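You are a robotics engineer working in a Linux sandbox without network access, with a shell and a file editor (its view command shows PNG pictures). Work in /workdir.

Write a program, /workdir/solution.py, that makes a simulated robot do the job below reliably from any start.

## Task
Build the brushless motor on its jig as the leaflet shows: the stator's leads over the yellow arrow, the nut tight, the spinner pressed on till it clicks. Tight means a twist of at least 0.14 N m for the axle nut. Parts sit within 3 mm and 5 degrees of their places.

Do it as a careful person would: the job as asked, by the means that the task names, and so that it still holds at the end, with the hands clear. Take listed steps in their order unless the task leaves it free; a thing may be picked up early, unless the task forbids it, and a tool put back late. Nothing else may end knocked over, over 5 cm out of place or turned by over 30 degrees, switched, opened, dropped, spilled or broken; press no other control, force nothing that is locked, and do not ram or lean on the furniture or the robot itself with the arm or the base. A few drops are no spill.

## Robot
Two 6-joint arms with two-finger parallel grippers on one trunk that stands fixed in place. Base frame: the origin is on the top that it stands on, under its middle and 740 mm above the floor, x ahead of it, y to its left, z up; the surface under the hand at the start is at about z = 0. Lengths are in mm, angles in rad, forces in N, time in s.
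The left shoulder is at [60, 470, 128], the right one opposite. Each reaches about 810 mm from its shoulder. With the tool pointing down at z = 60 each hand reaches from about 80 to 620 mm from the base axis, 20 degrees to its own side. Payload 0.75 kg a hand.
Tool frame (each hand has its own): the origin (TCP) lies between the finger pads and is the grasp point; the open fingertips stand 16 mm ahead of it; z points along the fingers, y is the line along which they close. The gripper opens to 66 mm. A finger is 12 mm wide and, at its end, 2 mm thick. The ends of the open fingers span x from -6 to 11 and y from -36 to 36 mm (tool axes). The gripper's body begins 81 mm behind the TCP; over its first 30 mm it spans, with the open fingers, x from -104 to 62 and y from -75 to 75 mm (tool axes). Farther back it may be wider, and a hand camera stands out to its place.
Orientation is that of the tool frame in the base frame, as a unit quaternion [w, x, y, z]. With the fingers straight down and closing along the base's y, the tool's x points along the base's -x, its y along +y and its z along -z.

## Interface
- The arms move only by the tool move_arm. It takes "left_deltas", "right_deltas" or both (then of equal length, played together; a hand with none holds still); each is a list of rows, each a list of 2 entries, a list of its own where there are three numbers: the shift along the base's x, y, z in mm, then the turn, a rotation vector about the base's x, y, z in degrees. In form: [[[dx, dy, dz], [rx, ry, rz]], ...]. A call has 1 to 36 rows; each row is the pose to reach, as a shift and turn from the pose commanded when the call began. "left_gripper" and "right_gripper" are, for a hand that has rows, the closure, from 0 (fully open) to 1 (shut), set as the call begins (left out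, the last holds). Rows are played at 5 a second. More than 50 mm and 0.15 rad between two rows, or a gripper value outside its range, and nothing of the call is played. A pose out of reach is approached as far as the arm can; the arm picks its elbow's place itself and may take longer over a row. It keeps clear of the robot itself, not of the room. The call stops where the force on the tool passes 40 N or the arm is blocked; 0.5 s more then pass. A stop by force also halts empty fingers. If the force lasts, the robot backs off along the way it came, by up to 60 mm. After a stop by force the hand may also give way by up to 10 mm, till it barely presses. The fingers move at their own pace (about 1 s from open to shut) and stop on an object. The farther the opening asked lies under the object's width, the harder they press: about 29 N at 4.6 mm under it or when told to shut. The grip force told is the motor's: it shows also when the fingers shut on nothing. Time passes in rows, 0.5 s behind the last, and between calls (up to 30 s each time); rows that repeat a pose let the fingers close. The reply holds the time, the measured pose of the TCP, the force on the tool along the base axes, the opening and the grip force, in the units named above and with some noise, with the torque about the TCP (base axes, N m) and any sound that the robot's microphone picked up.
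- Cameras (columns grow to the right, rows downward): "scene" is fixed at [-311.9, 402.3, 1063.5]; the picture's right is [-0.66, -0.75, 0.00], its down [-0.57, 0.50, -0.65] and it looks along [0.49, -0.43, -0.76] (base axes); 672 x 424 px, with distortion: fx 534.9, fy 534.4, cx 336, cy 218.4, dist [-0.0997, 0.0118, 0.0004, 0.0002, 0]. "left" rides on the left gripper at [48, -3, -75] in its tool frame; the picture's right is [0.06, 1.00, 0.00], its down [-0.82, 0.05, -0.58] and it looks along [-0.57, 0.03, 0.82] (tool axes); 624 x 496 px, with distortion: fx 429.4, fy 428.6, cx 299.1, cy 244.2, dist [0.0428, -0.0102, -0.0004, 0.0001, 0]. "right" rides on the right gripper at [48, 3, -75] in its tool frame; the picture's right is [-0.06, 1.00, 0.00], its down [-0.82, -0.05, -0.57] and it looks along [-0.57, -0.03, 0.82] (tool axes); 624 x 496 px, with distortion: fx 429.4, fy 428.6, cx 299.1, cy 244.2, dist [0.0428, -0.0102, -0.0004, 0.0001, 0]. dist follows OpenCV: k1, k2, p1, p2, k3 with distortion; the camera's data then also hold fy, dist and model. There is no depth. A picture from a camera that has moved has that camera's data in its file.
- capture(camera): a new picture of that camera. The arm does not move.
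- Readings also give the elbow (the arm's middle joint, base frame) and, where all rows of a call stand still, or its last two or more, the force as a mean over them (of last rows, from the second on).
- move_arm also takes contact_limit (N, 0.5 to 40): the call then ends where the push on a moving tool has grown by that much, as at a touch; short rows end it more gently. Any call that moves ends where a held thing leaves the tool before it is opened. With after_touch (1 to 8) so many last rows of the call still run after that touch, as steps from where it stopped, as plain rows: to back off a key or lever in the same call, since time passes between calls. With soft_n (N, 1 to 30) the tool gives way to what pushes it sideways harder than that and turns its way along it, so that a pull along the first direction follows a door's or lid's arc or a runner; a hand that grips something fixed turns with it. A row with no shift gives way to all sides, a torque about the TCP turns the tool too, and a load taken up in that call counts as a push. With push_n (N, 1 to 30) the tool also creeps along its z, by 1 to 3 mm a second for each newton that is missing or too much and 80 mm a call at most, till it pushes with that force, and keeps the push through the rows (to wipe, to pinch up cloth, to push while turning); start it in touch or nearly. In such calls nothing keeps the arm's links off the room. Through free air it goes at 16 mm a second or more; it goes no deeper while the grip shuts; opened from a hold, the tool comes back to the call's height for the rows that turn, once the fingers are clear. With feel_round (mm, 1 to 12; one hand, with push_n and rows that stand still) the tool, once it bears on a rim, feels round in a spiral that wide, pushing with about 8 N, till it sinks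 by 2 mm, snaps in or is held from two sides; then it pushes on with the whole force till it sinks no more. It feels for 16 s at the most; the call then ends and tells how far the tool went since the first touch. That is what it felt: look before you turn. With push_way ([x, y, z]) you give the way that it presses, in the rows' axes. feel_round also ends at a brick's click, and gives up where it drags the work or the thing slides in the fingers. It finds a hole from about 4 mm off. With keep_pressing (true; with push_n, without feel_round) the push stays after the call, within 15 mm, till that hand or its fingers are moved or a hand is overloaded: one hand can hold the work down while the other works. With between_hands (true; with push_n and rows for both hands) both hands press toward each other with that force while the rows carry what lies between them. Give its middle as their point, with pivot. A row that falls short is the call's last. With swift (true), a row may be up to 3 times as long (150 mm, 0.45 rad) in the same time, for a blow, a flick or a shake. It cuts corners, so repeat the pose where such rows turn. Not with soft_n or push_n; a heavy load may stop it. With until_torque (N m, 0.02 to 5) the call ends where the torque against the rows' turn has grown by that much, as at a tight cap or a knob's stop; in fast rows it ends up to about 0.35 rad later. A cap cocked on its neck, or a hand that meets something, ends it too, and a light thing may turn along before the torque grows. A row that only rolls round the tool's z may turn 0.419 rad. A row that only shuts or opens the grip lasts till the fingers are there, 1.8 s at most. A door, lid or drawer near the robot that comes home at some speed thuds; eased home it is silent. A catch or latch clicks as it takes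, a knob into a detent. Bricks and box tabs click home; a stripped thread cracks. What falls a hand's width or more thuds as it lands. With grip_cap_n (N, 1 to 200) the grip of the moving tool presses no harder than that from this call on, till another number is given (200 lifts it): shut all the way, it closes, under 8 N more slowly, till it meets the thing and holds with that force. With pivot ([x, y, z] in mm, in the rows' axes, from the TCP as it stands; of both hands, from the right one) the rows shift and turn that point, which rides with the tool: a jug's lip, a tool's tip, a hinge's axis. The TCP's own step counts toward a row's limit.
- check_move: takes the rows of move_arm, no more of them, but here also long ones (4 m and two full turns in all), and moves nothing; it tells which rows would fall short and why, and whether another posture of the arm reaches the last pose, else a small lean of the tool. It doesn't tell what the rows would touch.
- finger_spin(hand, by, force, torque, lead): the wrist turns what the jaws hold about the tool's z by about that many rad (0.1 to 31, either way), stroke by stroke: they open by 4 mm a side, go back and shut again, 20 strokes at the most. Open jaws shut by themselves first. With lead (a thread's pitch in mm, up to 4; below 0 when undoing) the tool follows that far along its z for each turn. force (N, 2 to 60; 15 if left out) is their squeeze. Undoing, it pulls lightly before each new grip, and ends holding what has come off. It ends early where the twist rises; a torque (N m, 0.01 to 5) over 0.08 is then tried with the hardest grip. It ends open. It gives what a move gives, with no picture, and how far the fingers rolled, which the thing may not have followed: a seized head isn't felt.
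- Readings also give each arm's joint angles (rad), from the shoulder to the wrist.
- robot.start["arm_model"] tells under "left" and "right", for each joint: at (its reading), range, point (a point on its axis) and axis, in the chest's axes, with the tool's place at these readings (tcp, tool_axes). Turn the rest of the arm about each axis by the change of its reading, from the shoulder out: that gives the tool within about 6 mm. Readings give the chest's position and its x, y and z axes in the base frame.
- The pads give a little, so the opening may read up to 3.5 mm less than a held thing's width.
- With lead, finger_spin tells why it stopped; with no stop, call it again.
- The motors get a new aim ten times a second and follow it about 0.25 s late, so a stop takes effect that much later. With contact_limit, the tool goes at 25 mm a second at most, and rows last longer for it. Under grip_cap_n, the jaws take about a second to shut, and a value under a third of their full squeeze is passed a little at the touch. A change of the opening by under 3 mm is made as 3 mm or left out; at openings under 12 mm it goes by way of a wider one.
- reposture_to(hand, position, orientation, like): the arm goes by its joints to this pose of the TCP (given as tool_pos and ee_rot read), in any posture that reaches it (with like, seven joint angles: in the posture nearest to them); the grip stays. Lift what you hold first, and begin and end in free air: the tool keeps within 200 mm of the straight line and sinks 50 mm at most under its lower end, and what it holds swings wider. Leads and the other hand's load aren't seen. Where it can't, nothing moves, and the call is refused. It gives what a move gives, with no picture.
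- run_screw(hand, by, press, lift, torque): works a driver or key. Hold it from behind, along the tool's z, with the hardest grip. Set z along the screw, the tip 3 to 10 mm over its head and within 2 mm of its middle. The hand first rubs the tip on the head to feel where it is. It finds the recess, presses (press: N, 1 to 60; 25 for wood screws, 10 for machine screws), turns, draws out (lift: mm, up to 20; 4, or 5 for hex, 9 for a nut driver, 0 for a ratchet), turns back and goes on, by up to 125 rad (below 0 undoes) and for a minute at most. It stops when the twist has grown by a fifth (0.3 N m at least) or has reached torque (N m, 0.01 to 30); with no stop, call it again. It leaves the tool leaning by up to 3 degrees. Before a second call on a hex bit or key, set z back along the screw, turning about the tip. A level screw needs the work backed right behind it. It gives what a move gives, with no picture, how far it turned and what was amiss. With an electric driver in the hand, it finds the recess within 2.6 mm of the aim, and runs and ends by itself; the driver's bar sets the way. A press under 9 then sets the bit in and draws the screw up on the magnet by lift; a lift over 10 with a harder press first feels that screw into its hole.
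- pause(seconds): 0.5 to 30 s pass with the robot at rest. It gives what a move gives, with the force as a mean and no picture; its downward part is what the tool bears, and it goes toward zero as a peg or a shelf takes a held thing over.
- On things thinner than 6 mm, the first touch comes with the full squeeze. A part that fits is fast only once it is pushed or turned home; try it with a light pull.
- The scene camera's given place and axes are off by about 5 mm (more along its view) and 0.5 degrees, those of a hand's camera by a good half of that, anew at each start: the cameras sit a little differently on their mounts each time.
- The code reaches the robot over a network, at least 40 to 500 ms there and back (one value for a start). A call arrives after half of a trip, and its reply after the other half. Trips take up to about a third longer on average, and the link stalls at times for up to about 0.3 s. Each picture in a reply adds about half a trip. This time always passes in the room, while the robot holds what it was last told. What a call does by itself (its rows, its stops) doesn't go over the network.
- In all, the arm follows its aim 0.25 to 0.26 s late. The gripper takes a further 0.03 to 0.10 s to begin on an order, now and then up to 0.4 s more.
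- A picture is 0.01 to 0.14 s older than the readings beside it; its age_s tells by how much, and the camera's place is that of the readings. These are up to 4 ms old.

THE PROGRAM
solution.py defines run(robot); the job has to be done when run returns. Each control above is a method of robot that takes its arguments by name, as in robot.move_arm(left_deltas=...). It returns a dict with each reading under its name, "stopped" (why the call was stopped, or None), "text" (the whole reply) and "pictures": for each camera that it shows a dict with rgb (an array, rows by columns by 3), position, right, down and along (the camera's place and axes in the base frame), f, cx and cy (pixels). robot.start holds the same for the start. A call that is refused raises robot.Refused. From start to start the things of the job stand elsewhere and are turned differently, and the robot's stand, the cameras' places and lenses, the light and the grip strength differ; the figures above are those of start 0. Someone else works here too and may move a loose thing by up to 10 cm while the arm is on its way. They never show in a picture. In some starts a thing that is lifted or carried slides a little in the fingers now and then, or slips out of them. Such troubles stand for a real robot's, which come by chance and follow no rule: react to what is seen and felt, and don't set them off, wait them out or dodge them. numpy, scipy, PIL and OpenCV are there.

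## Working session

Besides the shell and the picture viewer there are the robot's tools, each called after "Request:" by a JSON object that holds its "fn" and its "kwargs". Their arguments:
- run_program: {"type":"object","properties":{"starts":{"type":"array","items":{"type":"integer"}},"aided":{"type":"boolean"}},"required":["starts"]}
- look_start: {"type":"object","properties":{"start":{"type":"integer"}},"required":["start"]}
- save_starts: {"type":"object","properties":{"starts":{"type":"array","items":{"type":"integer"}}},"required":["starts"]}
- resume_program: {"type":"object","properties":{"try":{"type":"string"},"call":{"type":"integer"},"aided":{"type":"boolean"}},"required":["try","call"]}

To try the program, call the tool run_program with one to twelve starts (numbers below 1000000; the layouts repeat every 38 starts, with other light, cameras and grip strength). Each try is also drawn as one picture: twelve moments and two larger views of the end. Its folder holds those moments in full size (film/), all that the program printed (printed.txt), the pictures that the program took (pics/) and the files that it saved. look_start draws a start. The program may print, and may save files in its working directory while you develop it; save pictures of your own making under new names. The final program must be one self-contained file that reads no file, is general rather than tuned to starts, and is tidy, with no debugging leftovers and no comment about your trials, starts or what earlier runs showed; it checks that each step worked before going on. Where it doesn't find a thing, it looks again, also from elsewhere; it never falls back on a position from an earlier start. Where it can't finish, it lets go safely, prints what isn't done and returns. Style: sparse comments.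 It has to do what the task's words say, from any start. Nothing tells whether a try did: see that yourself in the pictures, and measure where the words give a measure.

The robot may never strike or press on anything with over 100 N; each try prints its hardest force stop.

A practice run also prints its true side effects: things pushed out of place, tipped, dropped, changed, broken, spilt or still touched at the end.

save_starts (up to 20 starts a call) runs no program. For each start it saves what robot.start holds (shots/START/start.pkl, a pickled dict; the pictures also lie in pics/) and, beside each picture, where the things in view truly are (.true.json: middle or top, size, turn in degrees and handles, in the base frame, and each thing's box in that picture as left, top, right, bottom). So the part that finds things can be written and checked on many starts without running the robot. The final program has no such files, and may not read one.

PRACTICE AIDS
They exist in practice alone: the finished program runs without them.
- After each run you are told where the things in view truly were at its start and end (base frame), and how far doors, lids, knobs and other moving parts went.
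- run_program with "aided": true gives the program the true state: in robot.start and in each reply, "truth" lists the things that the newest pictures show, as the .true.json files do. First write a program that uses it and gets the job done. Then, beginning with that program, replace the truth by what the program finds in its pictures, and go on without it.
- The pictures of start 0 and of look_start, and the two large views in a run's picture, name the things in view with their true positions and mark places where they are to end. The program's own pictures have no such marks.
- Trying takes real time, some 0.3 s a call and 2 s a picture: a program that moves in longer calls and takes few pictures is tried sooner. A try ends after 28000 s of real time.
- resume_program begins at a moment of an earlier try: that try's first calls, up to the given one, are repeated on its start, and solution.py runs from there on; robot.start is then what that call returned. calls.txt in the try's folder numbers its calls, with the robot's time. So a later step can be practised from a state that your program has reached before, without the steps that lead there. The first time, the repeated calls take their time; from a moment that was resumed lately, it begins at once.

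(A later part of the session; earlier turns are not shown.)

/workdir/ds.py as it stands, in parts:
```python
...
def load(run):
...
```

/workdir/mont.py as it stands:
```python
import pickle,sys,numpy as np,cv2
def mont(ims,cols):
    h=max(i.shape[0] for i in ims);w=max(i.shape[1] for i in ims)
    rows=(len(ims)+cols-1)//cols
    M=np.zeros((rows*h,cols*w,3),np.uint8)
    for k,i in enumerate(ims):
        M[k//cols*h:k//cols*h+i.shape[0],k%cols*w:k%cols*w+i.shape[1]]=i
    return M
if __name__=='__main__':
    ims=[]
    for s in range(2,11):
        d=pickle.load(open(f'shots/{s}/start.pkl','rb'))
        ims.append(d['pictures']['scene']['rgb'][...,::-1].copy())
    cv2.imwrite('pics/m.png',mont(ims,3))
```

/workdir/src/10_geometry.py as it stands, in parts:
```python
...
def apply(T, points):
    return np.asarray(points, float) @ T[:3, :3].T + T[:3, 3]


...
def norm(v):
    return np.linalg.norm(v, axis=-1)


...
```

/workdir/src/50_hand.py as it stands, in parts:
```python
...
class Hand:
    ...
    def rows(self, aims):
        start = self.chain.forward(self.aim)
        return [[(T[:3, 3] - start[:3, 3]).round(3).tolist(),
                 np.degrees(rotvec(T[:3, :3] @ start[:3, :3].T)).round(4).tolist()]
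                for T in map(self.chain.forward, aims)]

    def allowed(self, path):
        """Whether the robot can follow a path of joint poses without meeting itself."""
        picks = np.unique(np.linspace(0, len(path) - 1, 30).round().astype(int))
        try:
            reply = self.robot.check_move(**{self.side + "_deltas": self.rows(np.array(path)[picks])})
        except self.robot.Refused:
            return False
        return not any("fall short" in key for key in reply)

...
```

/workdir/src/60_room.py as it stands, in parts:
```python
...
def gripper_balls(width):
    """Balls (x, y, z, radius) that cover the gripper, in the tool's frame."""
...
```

```bash
cd /workdir && cat > a5.py <<'E'
from ds import *
import collections,re
O=sum([pickle.load(open(f'runs/010_start{s}/log.pkl','rb'))['out'] for s in(13,33)],[])
print(collections.Counter(re.sub(r'[-\d.]+','',o[3].split(';')[0].split('(')[-1]) for o in O))
B=gripper_balls(66); rows=[]
for side,T,q,t in O:
    P=apply(T,B[:,:3]); bad='fall short' in t
    dm=(norm(P[:,:2])-B[:,3]); db=norm(P[:,:2]-[60,-470])-B[:,3]
    rows.append((bad,dm.min(),P[dm.argmin(),2],db.min(),P[db.argmin(),2],dm.argmin(),side=='left',q[2],q[1],q[4],'body' in t,*T[:3,3],*P[dm.argmin(),:2]))
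R=np.array(rows); M=R[R[:,1]<R[:,3]]
for lo in range(-20,140,10):
    k=(M[:,1]>=lo)&(M[:,1]<lo+10); print('mast',lo,k.sum(),M[k,0].sum())
print(M[(M[:,0]==1)&(M[:,1]>75)][:25].round(1))
print(M[(M[:,0]==0)&(M[:,1]<60)][:25].round(1))
M=R[R[:,1]>R[:,3]]
for lo in range(-20,200,15):
    k=(M[:,3]>=lo)&(M[:,3]<lo+15); print('base',lo,k.sum(),M[k,0].sum())
E
python3 a5.py
```

```text
Counter({"row : the arm would meet the robot's body": 380, 'every row is in reach': 224, ' is at the shoulder)': 50})
mast -20 2 2.0
mast -10 6 6.0
mast 0 10 10.0
mast 10 33 33.0
mast 20 31 30.0
mast 30 31 31.0
mast 40 36 36.0
mast 50 33 33.0
mast 60 28 25.0
mast 70 29 25.0
mast 80 28 25.0
mast 90 26 21.0
mast 100 27 19.0
mast 110 33 19.0
mast 120 24 14.0
mast 130 25 14.0
[[   1.    79.   177.4  271.   177.4  210.     0.     2.     0.1    1.     0.   137.9 -111.5   81.6   68.4  -53.8]
 [   1.   105.6  231.9  193.3  161.3  360.     0.     2.3   -0.2    1.1    1.    75.7 -213.5   87.4   43.4 -105. ]
 [   1.   139.5  197.8  281.6  176.7  347.     0.     1.9    0.1    1.1    0.   186.7 -131.1   92.2   84.  -121.2]
 [   1.   129.   187.7  191.9  187.5  219.     0.     2.2   -0.1    1.1    0.   106.6 -185.2   80.9   81.6 -110.1]
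 [   1.   122.4  180.5  552.2  159.6  317.     1.     2.1   -0.1    0.8    0.   147.1  136.4   92.1   84.8   99.1]
 [   1.    75.7  142.8  315.8  194.7  326.     0.     1.8    0.2    1.     1.   117.   -59.8   63.3   76.9  -33.1]
 [   1.   166.8  202.1  586.2  209.5  308.     1.     2.1   -0.1    1.2    0.   148.2  190.8  115.9  125.5  121.6]
 [   1.   120.8  147.2  339.7  120.6  347.     1.     0.7    0.9    1.5    0.   210.3  -76.7   34.9  124.   -34.8]
 [   1.   137.2  202.9  299.3  202.9  347.     0.     1.8    0.2    1.3    0.   162.1 -117.6   78.7   82.3 -119.7]
 [   1.   101.3  194.6  566.5  194.6  317.     1.     2.2   -0.2    1.1    1.    54.3  175.4  107.6   34.   103.9]
 [   1.   123.5  331.8  263.5  203.3  392.     0.     1.9    0.     1.2    1.   179.9 -143.8  133.6  111.8 -130. ]
 [   1.   113.7  154.5  280.1  177.6  212.     0.     1.9    0.1    1.1    0.   147.8 -122.8   69.5  104.2  -62.9]
 [   1.    94.5  237.   453.1  131.1  392.     1.     1.7    0.4    1.1    1.   175.1   66.9   31.9  132.1   53.4]
 [   1.    80.4  200.5  330.8  319.3  308.     0.     1.8    0.1    1.     1.   127.9  -56.8  113.8   56.7  -67.8]
 [   1.    89.5  106.6  419.7  116.   344.     0.     1.3    0.7    1.3    1.   146.2   14.4   28.7   97.5   -0.1]
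 [   1.   126.4  170.5  379.6  134.2  377.     1.     1.     0.8    1.7    0.   190.    -6.1   40.5  130.7   31.3]
 [   1.    79.9  135.3  490.   131.   219.     0.     0.6    1.     1.7    1.   163.9   85.1   44.7   74.1   47.4]
 [   1.   136.2  187.8  171.9  129.7  375.     0.     2.4   -0.1    0.9    1.     8.5 -224.4   43.8   70.4 -125.8]
 [   1.   132.1  209.5  181.   271.9  221.     0.     2.1   -0.2    1.2    0.   120.4 -179.9  124.3   78.3 -116.1]
 [   1.    86.4  193.5  428.1  210.3  324.     1.     1.5    0.3    1.3    1.   157.5   31.2  104.3   91.1   24.7]
 [   1.    87.   250.   207.8  174.6  392.     0.     2.1    0.1    1.2    1.    37.1 -179.6   47.7   51.1 -124.9]
 [   1.   147.9  107.6  566.7  114.8  307.     1.     2.3    0.     0.6    0.   173.1  158.3   26.    87.1  129.4]
 [   1.   107.7  138.6  386.8  138.6  347.     0.     1.5    0.6    1.2    0.   200.8  -29.2   22.2  110.1  -35.5]
 [   1.   114.6  236.1  173.8  179.8  375.     0.     2.3   -0.2    1.3    1.    52.3 -238.2  101.5   52.  -111. ]
 [   1.    91.8  195.3  269.2  195.3  212.     0.     1.9    0.1    1.2    0.   113.9 -129.4  109.7   72.1  -69. ]]
[[  0.   29.7 211.3 332.9 170.4 347.    0.    1.7   0.3   1.1   0.   88.6 -50.3  79.   36.1 -11. ]]
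base -20 0 0.0
base -5 6 5.0
base 10 11 7.0
base 25 13 8.0
base 40 23 16.0
base 55 14 6.0
base 70 19 7.0
base 85 21 5.0
base 100 28 3.0
base 115 21 4.0
base 130 16 3.0
base 145 16 4.0
base 160 4 1.0
base 175 2 0.0
base 190 1 0.0
```

```bash
cd /workdir && ls && wc -l src/*.py && cat src/10_geometry.py src/20_picture.py
```

```text
a5.py
an1.py
an2.py
an3.py
an4.py
an5.py
arm0.py
arm1.py
base1.py
build.sh
d1.py
d2.py
d3.py
devlog.py
ds.py
f1.py
f2.py
f3.py
f4.py
fv.py
jig0.py
jig1.py
jig2.py
jigfit.pkl
jigfit2.pkl
jigfit3.pkl
kin.py
mont.py
p1.py
p2.py
p3.py
pics
runs
shots
solution.py
src
start0
t1.py
t2.py
tab.py
v.py
v1.py
v2.py
v3.py
vis.py
   98 src/10_geometry.py
  178 src/20_picture.py
   71 src/30_jig.py
   64 src/40_parts.py
  271 src/50_hand.py
   81 src/60_room.py
  118 src/65_moves.py
  134 src/70_job.py
 1015 total
"""Builds the brushless motor on its jig. Lengths are in mm, angles in rad."""
import copy
import functools

import cv2
import numpy as np
from scipy.ndimage import gaussian_filter1d
from scipy.optimize import least_squares
from scipy.spatial.transform import Rotation

X, Y, Z = np.eye(3)
DOWN = np.diag([-1.0, 1.0, -1.0])


class Trouble(Exception):
    """A step did not work out."""


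# ---------------------------------------------------------------- geometry

def rot(vector):
    return cv2.Rodrigues(np.asarray(vector, float))[0]


def rotvec(R):
    return Rotation.from_matrix(R).as_rotvec()


def pose(R=None, t=(0, 0, 0)):
    T = np.eye(4)
    T[:3, 3] = t
    if R is not None:
        T[:3, :3] = R
    return T


def shift(t):
    return pose(None, t)


def inv(T):
    return pose(T[:3, :3].T, -T[:3, :3].T @ T[:3, 3])


def apply(T, points):
    return np.asarray(points, float) @ T[:3, :3].T + T[:3, 3]


def nudged(T, step):
    return T @ pose(rot(step[3:]), step[:3])


def offset(A, B):
    """The step that takes pose A to pose B, in A's axes."""
    D = inv(A) @ B
    return np.r_[D[:3, 3], rotvec(D[:3, :3])]


def norm(v):
    return np.linalg.norm(v, axis=-1)


def unit(v):
    return v / np.maximum(norm(v), 1e-9)[..., None]


def heading(angle):
    angle = np.asarray(angle, float)
    return np.stack([np.cos(angle), np.sin(angle), 0 * angle], -1)


def azimuth(v):
    return np.arctan2(v[1], v[0])


def wrap(angle):
    return (angle + np.pi) % (2 * np.pi) - np.pi


def swing(a, b):
    """The smallest rotation that takes direction a to direction b."""
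    axis = np.cross(a, b)
    return rot(unit(axis) * np.arctan2(norm(axis), np.dot(a, b)))


def tilt(T):
    return np.arccos(np.clip(T[2, 2], -1, 1))


def orthonormal(M):
    u, _, vt = np.linalg.svd(M)
    return u @ vt


def facing(yaw, lean=0.0):
    """Tool axes: the camera looks toward yaw; the fingers lean that way from straight down."""
    return rot(Z * yaw) @ rot(-Y * lean) @ DOWN


# ---------------------------------------------------------------- pictures and edge fitting

BLUE = np.array([-0.5, -0.5, 1.0])
DARK = np.array([-0.4, -0.4, -0.4])
RED = np.array([1.0, -1.5, 0.5])
BRASS = np.array([0.3, 0.5, -1.3])
COPPER = np.array([1.0, -0.6, -0.4])
ANY = np.zeros(3)


class Picture:
    def __init__(self, data):
        self.rgb = np.asarray(data["rgb"], np.float32)
        self.size = np.array(self.rgb.shape[1::-1])
        self.focal = np.array([data["f"], data.get("fy", data["f"])])
        self.centre = np.array([data["cx"], data["cy"]])
        self.dist = np.array(data.get("dist", np.zeros(5)), float)
        axes = np.column_stack([data["right"], data["down"], data["along"]])
        self.told = pose(orthonormal(axes), data["position"])
        self.pose = self.told
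        self.free = np.ones(self.rgb.shape[:2], np.float32)

    @property
    def eye(self):
        return self.pose[:3, 3]

    def lens(self, P):
        depth = np.maximum(P[..., 2], 1e-3)
        x, y = np.clip(P[..., 0] / depth, -1.5, 1.5), np.clip(P[..., 1] / depth, -1.5, 1.5)
        k1, k2, p1, p2, k3 = self.dist
        r = x * x + y * y
        gain = 1 + r * (k1 + r * (k2 + r * k3))
        return self.centre + self.focal * np.stack(
            [x * gain + 2 * p1 * x * y + p2 * (r + 2 * x * x),
             y * gain + p1 * (r + 2 * y * y) + 2 * p2 * x * y], -1)

    def project(self, points, T=np.eye(4)):
        return self.lens(apply(inv(self.pose) @ T, points))

    def at_height(self, pixels, z):
        K = np.array([[self.focal[0], 0, self.centre[0]], [0, self.focal[1], self.centre[1]], [0, 0, 1]])
        flat = cv2.undistortPoints(np.asarray(pixels, float).reshape(-1, 1, 2), K, self.dist)[:, 0]
        rays = np.c_[flat, np.ones(len(flat))] @ self.pose[:3, :3].T
        return self.eye + rays * ((z - self.eye[2]) / np.minimum(rays[:, 2], -1e-3))[:, None]

    def shows(self, pixels):
        return sample(self.free, pixels) > 0.99

    def hide(self, pixels, margin=3):
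        hull = cv2.convexHull(np.round(pixels).astype(np.int32).reshape(-1, 2))
        cv2.fillConvexPoly(self.free, hull, 0)
        cv2.polylines(self.free, [hull], True, 0, 2 * margin)


def sample(image, pixels):
    flat = np.asarray(pixels, np.float32).reshape(-1, 2)
    rows = np.zeros((-(-max(len(flat), 1) // 1024) * 1024, 2), np.float32)
    rows[:len(flat)] = flat
    values = cv2.remap(image, rows.reshape(-1, 1024, 2), None, cv2.INTER_LINEAR)
    return values.reshape(len(rows), -1)[:len(flat)].reshape(np.shape(pixels)[:-1] + image.shape[2:])


# A rim is an array of edge points, each with its place, its tangent, the way out of the
# thing, and the colour weights that are higher inside than outside.

def rim(points, along, out, colour):
    return np.stack(np.broadcast_arrays(points, along, out, colour), 1).astype(float)


def line(a, b, count, out, colour):
    a, b = np.asarray(a, float), np.asarray(b, float)
    return rim(a + (b - a) * (np.arange(count)[:, None] + 0.5) / count, unit(b - a), out, colour)


def arc(radius, z, count, colour, start=0.0, end=2 * np.pi, centre=(0, 0, 0)):
    out = heading(start + (end - start) * (np.arange(count) + 0.5) / count)
    return rim(out * radius + Z * z + centre, np.cross(Z, out), out, colour)


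def turned_away(edges, eye, limit=0.0):
    return edges[(unit(eye - edges[:, 0]) * edges[:, 2]).sum(1) < limit]


def turned_toward(edges, eye, limit=0.0):
    return edges[(unit(eye - edges[:, 0]) * edges[:, 2]).sum(1) > limit]


def flanks(radius, low, high, count, colour, eye):
    """The two straight sides of an upright cylinder's outline."""
    if norm(eye[:2]) < radius + 0.25 * abs(eye[2] - high):
        return np.zeros((0, 4, 3))
    outs = heading(azimuth(eye) + np.array([-1, 1]) * np.arccos(radius / norm(eye[:2])))
    return np.concatenate([line(o * radius + Z * low, o * radius + Z * high, count, o, colour) for o in outs])


def outline(profile, colour, eye, spacing=2.0):
    """The outline of a convex turned shape, given as (radius, z) from its foot up."""
    corners = np.array(profile, float)
    faces = unit(np.diff(corners, axis=0))[:, ::-1] * [1, -1]
    faces = np.concatenate([[[0, -1]], faces, [[0, 1]]])
    edges = []
    for (r, z), below, above in zip(corners, faces, faces[1:]):
        ring = arc(r, z, int(2 * np.pi * r / spacing), colour)
        normals = [ring[:, 2] * face[0] + Z * face[1] for face in (below, above)]
        fronts = [((eye - ring[:, 0]) * n).sum(1) > 0 for n in normals]
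        ring[:, 2] = unit(sum(normals))
        edges.append(ring[fronts[0] != fronts[1]])
    for a, b, face in zip(corners, corners[1:], faces[1:]):
        cosine = (face @ a - face[1] * eye[2]) / (face[0] * norm(eye[:2]) + 1e-9)
        length = norm(b - a) * norm(np.cross(unit(eye), Z))
        if abs(cosine) < 0.97 and length > spacing:
            for o in heading(azimuth(eye) + np.array([-1, 1]) * np.arccos(cosine)):
                edges.append(line(o * a[0] + Z * a[1], o * b[0] + Z * b[1], int(length / spacing),
                                  o * face[0] + Z * face[1], colour))
    return np.concatenate(edges)


def behind(points, eye, radius, low, high):
    """Which points an upright cylinder round the origin hides."""
    rays = eye - points
    steps = (np.linspace(low, high, 12)[:, None] - points[:, 2]) / np.maximum(rays[:, 2], 1e-3)
    passed = points[:, :2] + steps[..., None] * rays[:, :2]
    return ((norm(passed) < radius) & (steps > 1e-3)).any(0)


def find_edges(picture, T, edges, reach):
    """Looks across each edge point for the picture's edge, up to reach pixels away."""
    points, along, out, colour = edges.transpose(1, 0, 2)
    at = picture.project(points, T)
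    tangent = unit(picture.project(points + 0.1 * along, T) - at)
    normal = tangent[:, ::-1] * [-1, 1]
    normal *= np.where(((picture.project(points + 0.1 * out, T) - at) * normal).sum(1) < 0, -1, 1)[:, None]
    steps = np.arange(-reach - 2, reach + 2.1, 0.5)
    across = at[:, None] + normal[:, None] * steps[:, None]
    profile = sum(sample(picture.rgb, across + k * tangent[:, None]) for k in (-1, 0, 1)) / 3
    slope = -2 * gaussian_filter1d(profile, 1.6, axis=1, order=1)
    strength = np.where(colour.any(1)[:, None], (slope * colour[:, None]).sum(2), 0.6 * norm(slope))
    seen = picture.shows(across)
    strength = np.where(seen, strength, 0)
    best = np.argmax((strength * (1 - 0.4 * (steps / (reach + 2)) ** 2))[:, 4:-4], 1) + 4
    before, peak, after = (strength[np.arange(len(at)), best + k] for k in (-1, 0, 1))
    fine = np.clip(0.5 * (before - after) / np.minimum(before - 2 * peak + after, -1e-6), -1, 1)
    found = at + normal * (steps[best] + 0.5 * fine)[:, None]
    sharp = (peak > 2.5) & (peak > 0.97 * np.maximum(before, after)) & (np.minimum(before, after) > 0)
    visible = seen[:, len(steps) // 2 - 4:len(steps) // 2 + 5].all(1)
    return found, normal, sharp & visible, visible


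class Fit:
    """The pose near a guess at which a shape's edges lie on those in the pictures."""

    def __init__(self, pictures, shape, guess, slack, reaches=(8, 5, 3, 2, 2), start=None):
        prior = np.diag(1 / np.asarray(slack, float) ** 2)
        T = guess if start is None else start
        for reach in reaches:
            rows, misses, self.visible = [np.zeros((0, 6))], [np.zeros(0)], 0
            for picture in pictures:
                edges = shape(apply(inv(T), picture.eye))
                found, normal, good, visible = find_edges(picture, T, edges, reach)
                points, normal = edges[good, 0], normal[good]
                at = picture.project(points, T)
                moves = np.stack([((picture.project(points + 0.01 * d, T) - at) * normal).sum(1) * 100
                                  for d in (X, Y, Z)], 1)
                rows.append(np.c_[moves, np.cross(points, moves)])
                misses.append(((at - found[good]) * normal).sum(1))
                self.visible += visible.sum()
            A, miss = np.concatenate(rows), np.concatenate(misses)
            drift, step = offset(guess, T), np.zeros(6)
            for scale in np.geomspace(reach, max(0.45, reach / 5), 6):
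                weight = 1 / (1 + ((miss + A @ step) / scale) ** 2) / 0.7 ** 2
                self.info = A.T @ (A * weight[:, None])
                step = -np.linalg.solve(self.info + prior, A.T @ (weight * miss) + prior @ drift)
            T = nudged(T, step)
        self.pose = T
        self.hits = int((abs(miss + A @ step) < 1.0).sum())
        self.quality = self.hits / max(self.visible, 1)
```

```bash
cd /workdir && cat src/30_jig.py src/40_parts.py src/50_hand.py
```

```text
# ---------------------------------------------------------------- the jig
# Its frame stands on the table under the axle; the yellow arrow points along -x.

JIG_TOP, MOUNT_TOP, BOSS_TOP, AXLE_TOP = 20.0, 25.4, 43.0, 86.0


def jig_plate():
    edges = []
    for angle in np.arange(4) * np.pi / 2:
        edges.append(arc(23.9, MOUNT_TOP, 12, BLUE, angle - 0.5, angle + 0.5))
        u, v = heading(angle + np.pi / 4), heading(angle + 3 * np.pi / 4)
        for side in (v, -v):
            edge = side * 5.56 + Z * 24.4
            edges.append(line(u * 27 + edge, u * 39 + edge, 6, side, BLUE))
        edges.append(line(u * 41.86 - 3 * v + Z * 24.4, u * 41.86 + 3 * v + Z * 24.4, 4, u, BLUE))
        edges.append(arc(3.37, 26.0, 10, -BLUE, centre=u * 36.33))
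    for s in (-1, 1):
        edges.append(line((50 * s, -54, JIG_TOP), (50 * s, 54, JIG_TOP), 20, X * s, DARK))
        edges.append(line((-44, 60 * s, JIG_TOP), (44, 60 * s, JIG_TOP), 20, Y * s, DARK))
    return np.concatenate(edges)


def jig_arrow():
    edges = [line((-33.7, -1, JIG_TOP), (-33.7, 1, JIG_TOP), 2, X, -BLUE)]
    for s in (-1, 1):
        edges.append(line((-34.7, 1.9 * s, JIG_TOP), (-39, 1.9 * s, JIG_TOP), 3, Y * s, -BLUE))
        edges.append(line((-41.25, 3.42 * s, JIG_TOP), (-44.45, 0.85 * s, JIG_TOP), 3, Y * s - X, -BLUE))
    return np.concatenate(edges)


JIG_PLATE, JIG_ARROW = jig_plate(), jig_arrow()


def jig_shape(stack=()):
    """The jig's edges that show past the cylinders (radius, low, high) stacked on it."""
    def shape(eye):
        edges = turned_away(JIG_PLATE, eye, 0.15)
        if not stack:
            edges = np.concatenate([edges, JIG_ARROW])
        for radius, low, high in [(9.8, MOUNT_TOP, BOSS_TOP), (5, BOSS_TOP, AXLE_TOP), *stack]:
            edges = edges[~behind(edges[:, 0], eye, radius + 1, low, high)]
        extra = [] if stack else [flanks(9.8, 28, 38, 5, -BLUE, eye)]
        bare = max([50] + [high + 8 for _, _, high in stack])
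        if bare < 72:
            extra.append(flanks(4.93, bare, 76, int(76 - bare) // 3, ANY, eye))
        return np.concatenate([edges, *extra])
    return shape


def spot_jig(picture, near, span, yaws):
    """Finds the blue cross round a place; gives the jig's rough pose and how well it matched."""
    blue = picture.rgb @ BLUE / (picture.rgb.mean(2) + 20)
    grid = np.arange(-span - 60, span + 61, 1.5)
    ground = np.stack(np.broadcast_arrays(near[0] + grid[:, None], near[1] + grid, MOUNT_TOP), -1)
    plan = sample((blue > 0.22).astype(np.float32), picture.project(ground))
    a, b = np.meshgrid(*[np.arange(-54, 55, 1.5)] * 2, indexing="ij")
    best = (0.0, np.eye(4))
    for scale in (0.92, 1.0, 1.08):
        for yaw in yaws:
            c, s = np.cos(yaw + np.pi / 4) / scale, np.sin(yaw + np.pi / 4) / scale
            u, v = abs(a * c + b * s), abs(b * c - a * s)
            r = np.hypot(u, v)
            cross = ((r < 24) | (np.maximum(u, v) < 42) & (np.minimum(u, v) < 5.5)) & (r > 10)
            match = cv2.matchTemplate(plan, cross.astype(np.float32), cv2.TM_CCOEFF_NORMED)
            i, j = np.unravel_index(match.argmax(), match.shape)
            if match[i, j] > best[0]:
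                middle = picture.eye + (ground[i + 36, j + 36] - picture.eye) / scale
                best = (match[i, j], pose(rot(Z * yaw), middle - Z * MOUNT_TOP))
    return best[1], best[0]



# ---------------------------------------------------------------- the parts
# A part's frame lies in the middle of its foot, with z along its bore.

def stator_shape(eye):
    edges = []
    for angle in (np.arange(12) + 0.5) * np.pi / 6:
        u, v = heading(angle), heading(angle + np.pi / 2)
        edges.append(line(u * 20.9 - 2 * v + Z * 17.7, u * 20.9 + 2 * v + Z * 17.7, 2, u, COPPER))
        edges.append(line(u * 13.75 - 2 * v + Z * 18, u * 13.75 + 2 * v + Z * 18, 2, -u, COPPER))
        for side in (v, -v):
            edge = side * 3.44 + Z * 17.7
            edges.append(turned_away(line(u * 16 + edge, u * 19 + edge, 2, side, COPPER), eye))
    leads = np.concatenate([line((26, 5.77, 2.66), (35, 5.77, 2.66), 8, Y, BLUE),
                            line((26, -5.77, 2.66), (35, -5.77, 2.66), 8, -Y, RED)])
    return np.concatenate([*edges, leads[~behind(leads[:, 0], eye, 23.5, 0, 18)]])


def bearing_shape(eye):
    return np.concatenate([arc(11.23, 8, 36, RED), arc(7.48, 8, 24, -RED)])


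def spacer_shape(eye):
    return np.concatenate([outline([(7.8, 0), (7.8, 8.4)], BRASS, eye, 1.5),
                           turned_toward(arc(5.2, 8.4, 20, -BRASS), eye)])


def bell_shape(eye):
    ring = arc(28.24, 19.2, 48, BLUE)
    return np.concatenate([ring[~behind(ring[:, 0], eye, 18, 19.2, 41)], arc(8.31, 41, 24, ANY),
                           turned_away(arc(16.47, 41, 36, ANY), eye, 0.05), flanks(16.47, 27, 38, 4, ANY, eye)])


def collar_shape(eye):
    return np.concatenate([outline([(10.84, 3.3), (10.84, 10)], RED, eye),
                           turned_toward(arc(5.31, 10, 20, -RED), eye)])


def nut_shape(eye):
    return outline([(12.29, 0), (12.29, 12.5)], DARK, eye)


def spinner_shape(eye):
    edges = outline([(19.8, 0), (19.5, 18.5), (18.1, 29.5), (13.3, 41.2), (6, 48.7), (0.5, 51.3)], ANY, eye, 2.5)
    return np.concatenate([edges, arc(16.8, 0, 36, DARK)]) if eye[2] < -25 else edges


class Part:
    """waist is the width that the fingers grip, tips how far over its foot they end."""

    def __init__(self, name, shape, radius, height, waist, tips):
        self.name, self.shape, self.radius, self.height = name, shape, radius, height
        self.waist, self.tips = waist, tips
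        self.middle = Z * height / 2


STATOR = Part("stator", stator_shape, 23.5, 18, 45, 5)
BEARING = Part("bearing", bearing_shape, 13, 8, 26, 2)
SPACER = Part("spacer", spacer_shape, 7.8, 9, 15.6, 2)
BELL = Part("rotor bell", bell_shape, 28.3, 41, 33, 25)
COLLAR = Part("collar", collar_shape, 10.9, 10, 21.6, 4.2)
NUT = Part("nut", nut_shape, 12.5, 13, 24.5, 3)
SPINNER = Part("spinner", spinner_shape, 19.8, 51.3, 39, 12)

# ---------------------------------------------------------------- an arm

JOINTS = [0, 1, 3, 4, 5, 6]
DEAD_BAND = np.array([3.5, 11, 10, 3.5, 4.5, 6]) / 1000
# Joint offsets, sag, the camera's seat (shift, turn) and the shoulder's seat (shift, tilt).
FLAWS = np.array([0.05] * 6 + [0.02] * 6 + [1, 1, 1] + [0.006] * 3 + [15, 15, 3, 0.003, 0.003])


class Chain:
    def __init__(self, start, side):
        model, chest = start["arm_model"][side], np.array(start["chest position"])
        self.rest = np.array(model["at"])[JOINTS]
        self.low, self.high = np.array(model["range"])[JOINTS].T
        self.points = np.array(model["point"])[JOINTS] + chest
        self.axes = unit(np.array(model["axis"])[JOINTS])
        self.tip = pose(orthonormal(np.array(model["tool_axes"]).T), model["tcp"] + chest)
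        self.shoulder = self.points[1]
        straight, J = self.solve(np.r_[self.rest[:3], 0, 0, 0])
        self.signs = np.sign((straight[:3, :3].T @ J[3:])[[2, 1, 2], [3, 4, 5]])

    def solve(self, q):
        """The tool's pose and Jacobian."""
        R, t, axes, points = np.eye(3), np.zeros(3), [], []
        for axis, point, turn in zip(self.axes, self.points, q - self.rest):
            axes.append(R @ axis)
            points.append(R @ point + t)
            R = R @ rot(axis * turn)
            t = points[-1] - R @ point
        T = pose(R, t) @ self.tip
        return T, np.r_[np.cross(axes, T[:3, 3] - points).T, np.array(axes).T]

    def forward(self, q):
        return self.solve(q)[0]

    def refine(self, T, q):
        for _ in range(8):
            now, J = self.solve(q)
            miss = np.r_[T[:3, 3] - now[:3, 3], rotvec(T[:3, :3] @ now[:3, :3].T)]
            step = np.linalg.lstsq(J, miss, rcond=1e-6)[0]
            q = q + step / max(1, abs(step).max() / 0.3)
            if abs(step).max() < 1e-4:
                break
        return q

    def inverse(self, T):
        """Joints for a pose, with the elbow up and the wrist bent down; None if out of reach."""
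        elbow, wrist = self.points[2], self.points[4]
        upper, fore = norm(elbow - self.shoulder), norm(wrist - elbow)
        goal = apply(T @ inv(self.tip), wrist) - self.shoulder
        if not 130 < norm(goal) < upper + fore - 7:
            return None

        def angles(v):
            d = norm(v)
            lift = np.arcsin(v[2] / d) + np.arccos((upper ** 2 + d * d - fore ** 2) / (2 * upper * d))
            bend = np.arccos((upper ** 2 + fore ** 2 - d * d) / (2 * upper * fore))
            return np.array([azimuth(v) * self.axes[0, 2], -lift, -bend])

        q = self.rest.copy()
        q[:3] += angles(goal) - angles(wrist - self.shoulder)
        q[0] = wrap(q[0])
        q[3:] = 0
        R = self.forward(q)[:3, :3].T @ T[:3, :3]
        q[3:] = np.arctan2(R[1, 2], R[0, 2]), np.arccos(np.clip(R[2, 2], -1, 1)), np.arctan2(R[2, 1], -R[2, 0])
        q[3:] *= self.signs
        if (q < self.low + 0.05).any() or (q > self.high - 0.05).any():
            return None
        return q

    def at_ease(self, q):
        """Whether there is room left for small corrections round these joint angles."""
        return q[4] > 0.3 and q[2] > 0.65 and (q > self.low + 0.13).all() and (q < self.high - 0.11).all()


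def finger_shape(width):
    edges = []
    for s in (-1, 1):
        y = s * (width / 2 + 0.1)
        edges += [line((7.2, y, 16), (0.1, y, 16), 6, -s * Y, DARK),
                  line((-1.73, y, 14), (-9.75, y, -34), 14, -s * Y - X, DARK),
                  line((9.03, y + 2.05 * s, 14.5), (11.78, y + 6.67 * s, 2), 10, X + Z, DARK)]
    return lambda eye: np.concatenate(edges)


class Hand:
    """One arm. Its poses are true ones: the readings corrected by what its camera saw of the jig."""

    def __init__(self, robot, side):
        self.robot, self.side = robot, side
        self.chain = Chain(robot.start, side)
        self.bias, self.first, self.pairs = np.zeros(3), np.eye(3), []
        self.note(robot.start)
        self.first = self.read[:3, :3]
        self.aim = self.q.copy()
        self.lag = np.array([-DEAD_BAND, DEAD_BAND])
        self.mount = inv(self.read) @ Picture(robot.start["pictures"][side]).told
        self.seat = self.mount
        self.flaws = np.zeros(len(FLAWS))
        self.sights = []

    def note(self, reply):
        self.reply = reply
        w, *xyz = reply[self.side + "_ee_rot"]
        self.read = pose(Rotation.from_quat([*xyz, w]).as_matrix(), reply[self.side + "_tool_pos"])
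        unbiased = shift(self.bias - self.read[:3, :3] @ self.first.T @ self.bias) @ self.read
        self.q = self.chain.refine(unbiased, np.array(reply[self.side + "_joint angles"])[JOINTS])
        self.width = reply[self.side + "_width"]
        self.force = np.array(reply[self.side + "_wrist_force"])

    def camera(self, q, flaws=None):
        f = self.flaws if flaws is None else flaws
        load = -self.chain.solve(q)[1][2] / 400
        base = pose(rot([f[21], f[22], 0]), f[18:21])
        return base @ self.chain.forward(q + f[:6] + f[6:12] * load) @ nudged(self.seat, f[12:18])

    def tool(self, q=None):
        return self.camera(self.q if q is None else q) @ inv(self.seat)

    def joints(self, T):
        read = T
        for _ in range(3):
            q = self.chain.inverse(read)
            if q is None:
                return None
            read = T @ inv(self.tool(q)) @ self.chain.forward(q)
        return self.chain.inverse(read)

    def look(self):
        picture = Picture(self.robot.capture(camera=self.side)["pictures"][self.side])
        tool = picture.told @ inv(self.mount)
        # The camera's and the tool's readings differ by a constant shift.
        self.pairs.append(np.c_[np.eye(3) - self.read[:3, :3] @ self.first.T, tool[:3, 3] - self.read[:3, 3]])
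        rows = np.concatenate(self.pairs + [0.3 * np.eye(3, 4)])
        self.bias = np.linalg.lstsq(rows[:, :3], rows[:, 3], rcond=None)[0]
        self.q = picture.q = self.chain.refine(tool, self.q)
        picture.pose = self.camera(picture.q)
        corners = np.array([[8.7, 0, 16], [-1.4, 0, 16], [8.7, 1.5, 16], [-12.5, 0, -50], [20, 20, -35],
                            [20, 70, -35], [-12.5, 70, -50]]) + Y * self.width / 2
        for s in (-1, 1):
            picture.hide(picture.lens(apply(inv(self.seat), corners * [1, s, 1])))
        return picture

    def find_fingers(self, pictures):
        """Learns where the camera really sits from where it sees the open fingers."""
        views = [copy.copy(picture) for picture in pictures]
        for view in views:
            view.pose, view.free = np.eye(4), np.ones_like(view.free)
        fits = [Fit(views, finger_shape(66), inv(self.mount), [3, 3, 4, 0.007, 0.007, 0.007], (14, 8, 4, 2, 2),
                    inv(self.mount) @ shift([x, y, 0])) for x in (-3, 3) for y in (-4, 0, 4)]
        best = max(fits, key=lambda fit: fit.hits)
        if best.quality > 0.6:
            self.seat = inv(best.pose)
        return best.quality > 0.6

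    def learn(self, picture=None, jig=None, fit=None):
        """Works out the arm's flaws, with a new sight of the jig if there is one."""
        if picture:
            play = np.diag([0.25] * 3 + [0.0012] * 3) ** 2
            spread = 4 * np.linalg.inv(fit.info + 1e-6 * np.eye(6)) + play
            weight = np.linalg.inv(np.linalg.cholesky(spread))
            self.sights.append((picture.q, inv(picture.pose) @ fit.pose, jig, weight))

        def misses(z):
            seen = [weight @ offset(T, inv(self.camera(q, z * FLAWS)) @ jig) for q, T, jig, weight in self.sights]
            return np.concatenate([z, *seen])

        self.flaws = FLAWS * least_squares(misses, self.flaws / FLAWS, method="lm", ftol=1e-4, xtol=1e-4).x

    def rows(self, aims):
        start = self.chain.forward(self.aim)
        return [[(T[:3, 3] - start[:3, 3]).round(3).tolist(),
                 np.degrees(rotvec(T[:3, :3] @ start[:3, :3].T)).round(4).tolist()]
                for T in map(self.chain.forward, aims)]

    def allowed(self, path):
        """Whether the robot can follow a path of joint poses without meeting itself."""
        picks = np.unique(np.linspace(0, len(path) - 1, 30).round().astype(int))
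        try:
            reply = self.robot.check_move(**{self.side + "_deltas": self.rows(np.array(path)[picks])})
        except self.robot.Refused:
            return False
        return not any("fall short" in key for key in reply)

    def play(self, aims, **options):
        """Sends joint aims as rows; tells whether they were all played."""
        self.note(self.robot.move_arm(**{self.side + "_deltas": self.rows(aims)}, **options))
        done = not self.reply["stopped"] and not any("out of reach" in key for key in self.reply)
        self.aim = np.array(aims[-1]) if done else self.q + self.lag.mean(0)
        return done

    def grip(self, width, **options):
        self.play([self.aim] * 2, **{self.side + "_gripper": float(np.clip(1 - width / 66, 0, 1))}, **options)

    def between(self, a, b, step=28):
        """Joint poses that lead from one to another in rows of allowed length."""
        poses = [self.chain.forward(a + (b - a) * k / 4) for k in range(5)]
        moves = np.array([offset(A, B) for A, B in zip(poses, poses[1:])])
        count = int(4 * max(norm(moves[:, :3]).max() / step, norm(moves[:, 3:]).max() / 0.1)) + 1
        return [a + (b - a) * k / count for k in range(1, count + 1)]

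    def straight(self, A, B, step=6):
        """Joint poses along a straight line; None if part of it is out of reach."""
        move = offset(A, B)
        count = int(max(norm(move[:3]) / step, norm(move[3:]) / 0.05)) + 1
        path = [self.joints(nudged(A, move * k / count)) for k in range(1, count + 1)]
        if any(q is None for q in path) or abs(np.diff([path[0], *path], axis=0)).max() > 0.3:
            return None
        return path

    def slide(self, T, step=6, **options):
        path = self.straight(self.tool(), T, step)
        if path is None or abs(path[0] - self.q).max() > 0.3:
            return False
        return self.follow(path, **options)

    def follow(self, path, **options):
        """Goes through joint poses, leading each joint by the lag that its friction causes."""
        path = np.array([self.q, *path])
        ways = np.clip(np.diff(path, axis=0) / 0.001, -1, 1)
        aims = path[1:] + self.lag.mean(0) + ways * (self.lag[1] - self.lag[0]) / 2
        for first in range(0, len(aims), 30):
            if not self.play(aims[first:first + 30], **options):
                return False
        for j in np.flatnonzero((abs(ways[-1]) == 1) & (abs(path[-1] - path[-5:][0]) > 0.006)):
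            self.lag[:, j] += 0.6 * (self.aim[j] - self.q[j] - self.lag[int(ways[-1, j] > 0), j])
        return True

    def settle(self, T, sideways=0.5, upright=1.0, angle=0.015, point=(0, 0, 0), tries=14):
        """Nudges the sticking joints till the tool, or a point on it, is where T puts it."""
        scale = np.array([sideways, sideways, upright, angle, angle, 1.5 * angle])
        for _ in range(tries):
            now = self.tool()
            miss = np.r_[apply(T, point) - apply(now, point), rotvec(T[:3, :3] @ now[:3, :3].T)] / scale
            if max(norm(miss[:2]), abs(miss[2]), norm(miss[3:5]), abs(miss[5])) < 1:
                return True
            J = self.chain.solve(self.q)[1]
            J[:3] += np.cross(J[3:].T, now[:3, :3] @ point).T
            step = cheapest_step(J / scale[:, None], miss)
            step /= max(1, abs(step).max() / 0.03)
            way, before = (step > 0).astype(int), self.q
            lead = np.where(step == 0, np.clip(self.aim - before, *(self.lag + [[1], [-1]] * DEAD_BAND * 0.6)),
                            self.lag[way, range(6)])
            if not self.play([before + step + lead]):
                return False
            for j in np.flatnonzero(step):
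                change = self.aim[j] - self.q[j] - self.lag[way[j], j]
                if abs(self.q[j] - before[j]) < 0.001:
                    change = np.sign(step[j]) * max(0.001, 0.2 * DEAD_BAND[j], 0.6 * abs(step[j]))
                else:
                    change *= 0.6
                self.lag[way[j], j] += change
                self.lag[1 - way[j], j] += 0.4 * change
            half = np.clip((self.lag[1] - self.lag[0]) / 2, 0.6 * DEAD_BAND, 1.6 * DEAD_BAND)
            self.lag = self.lag.mean(0) + [-half, half]
        return False


def cheapest_step(J, miss):
    """The joint step that best removes a miss, moving few joints, as each lands with some scatter."""
    best = (np.inf, None)
    for choice in range(1, 64):
        used = (choice >> np.arange(6)) % 2 == 1
        step = np.zeros(6)
        step[used] = np.linalg.lstsq(J[:, used], miss, rcond=None)[0]
        scatter = np.where(abs(step) > 0.003, 0.0015, 0.0025) * used
        cost = ((miss - J @ step) ** 2).sum() + ((J * scatter) ** 2).sum()
        if cost < best[0]:
            best = (cost, step)
    return best[1]
```

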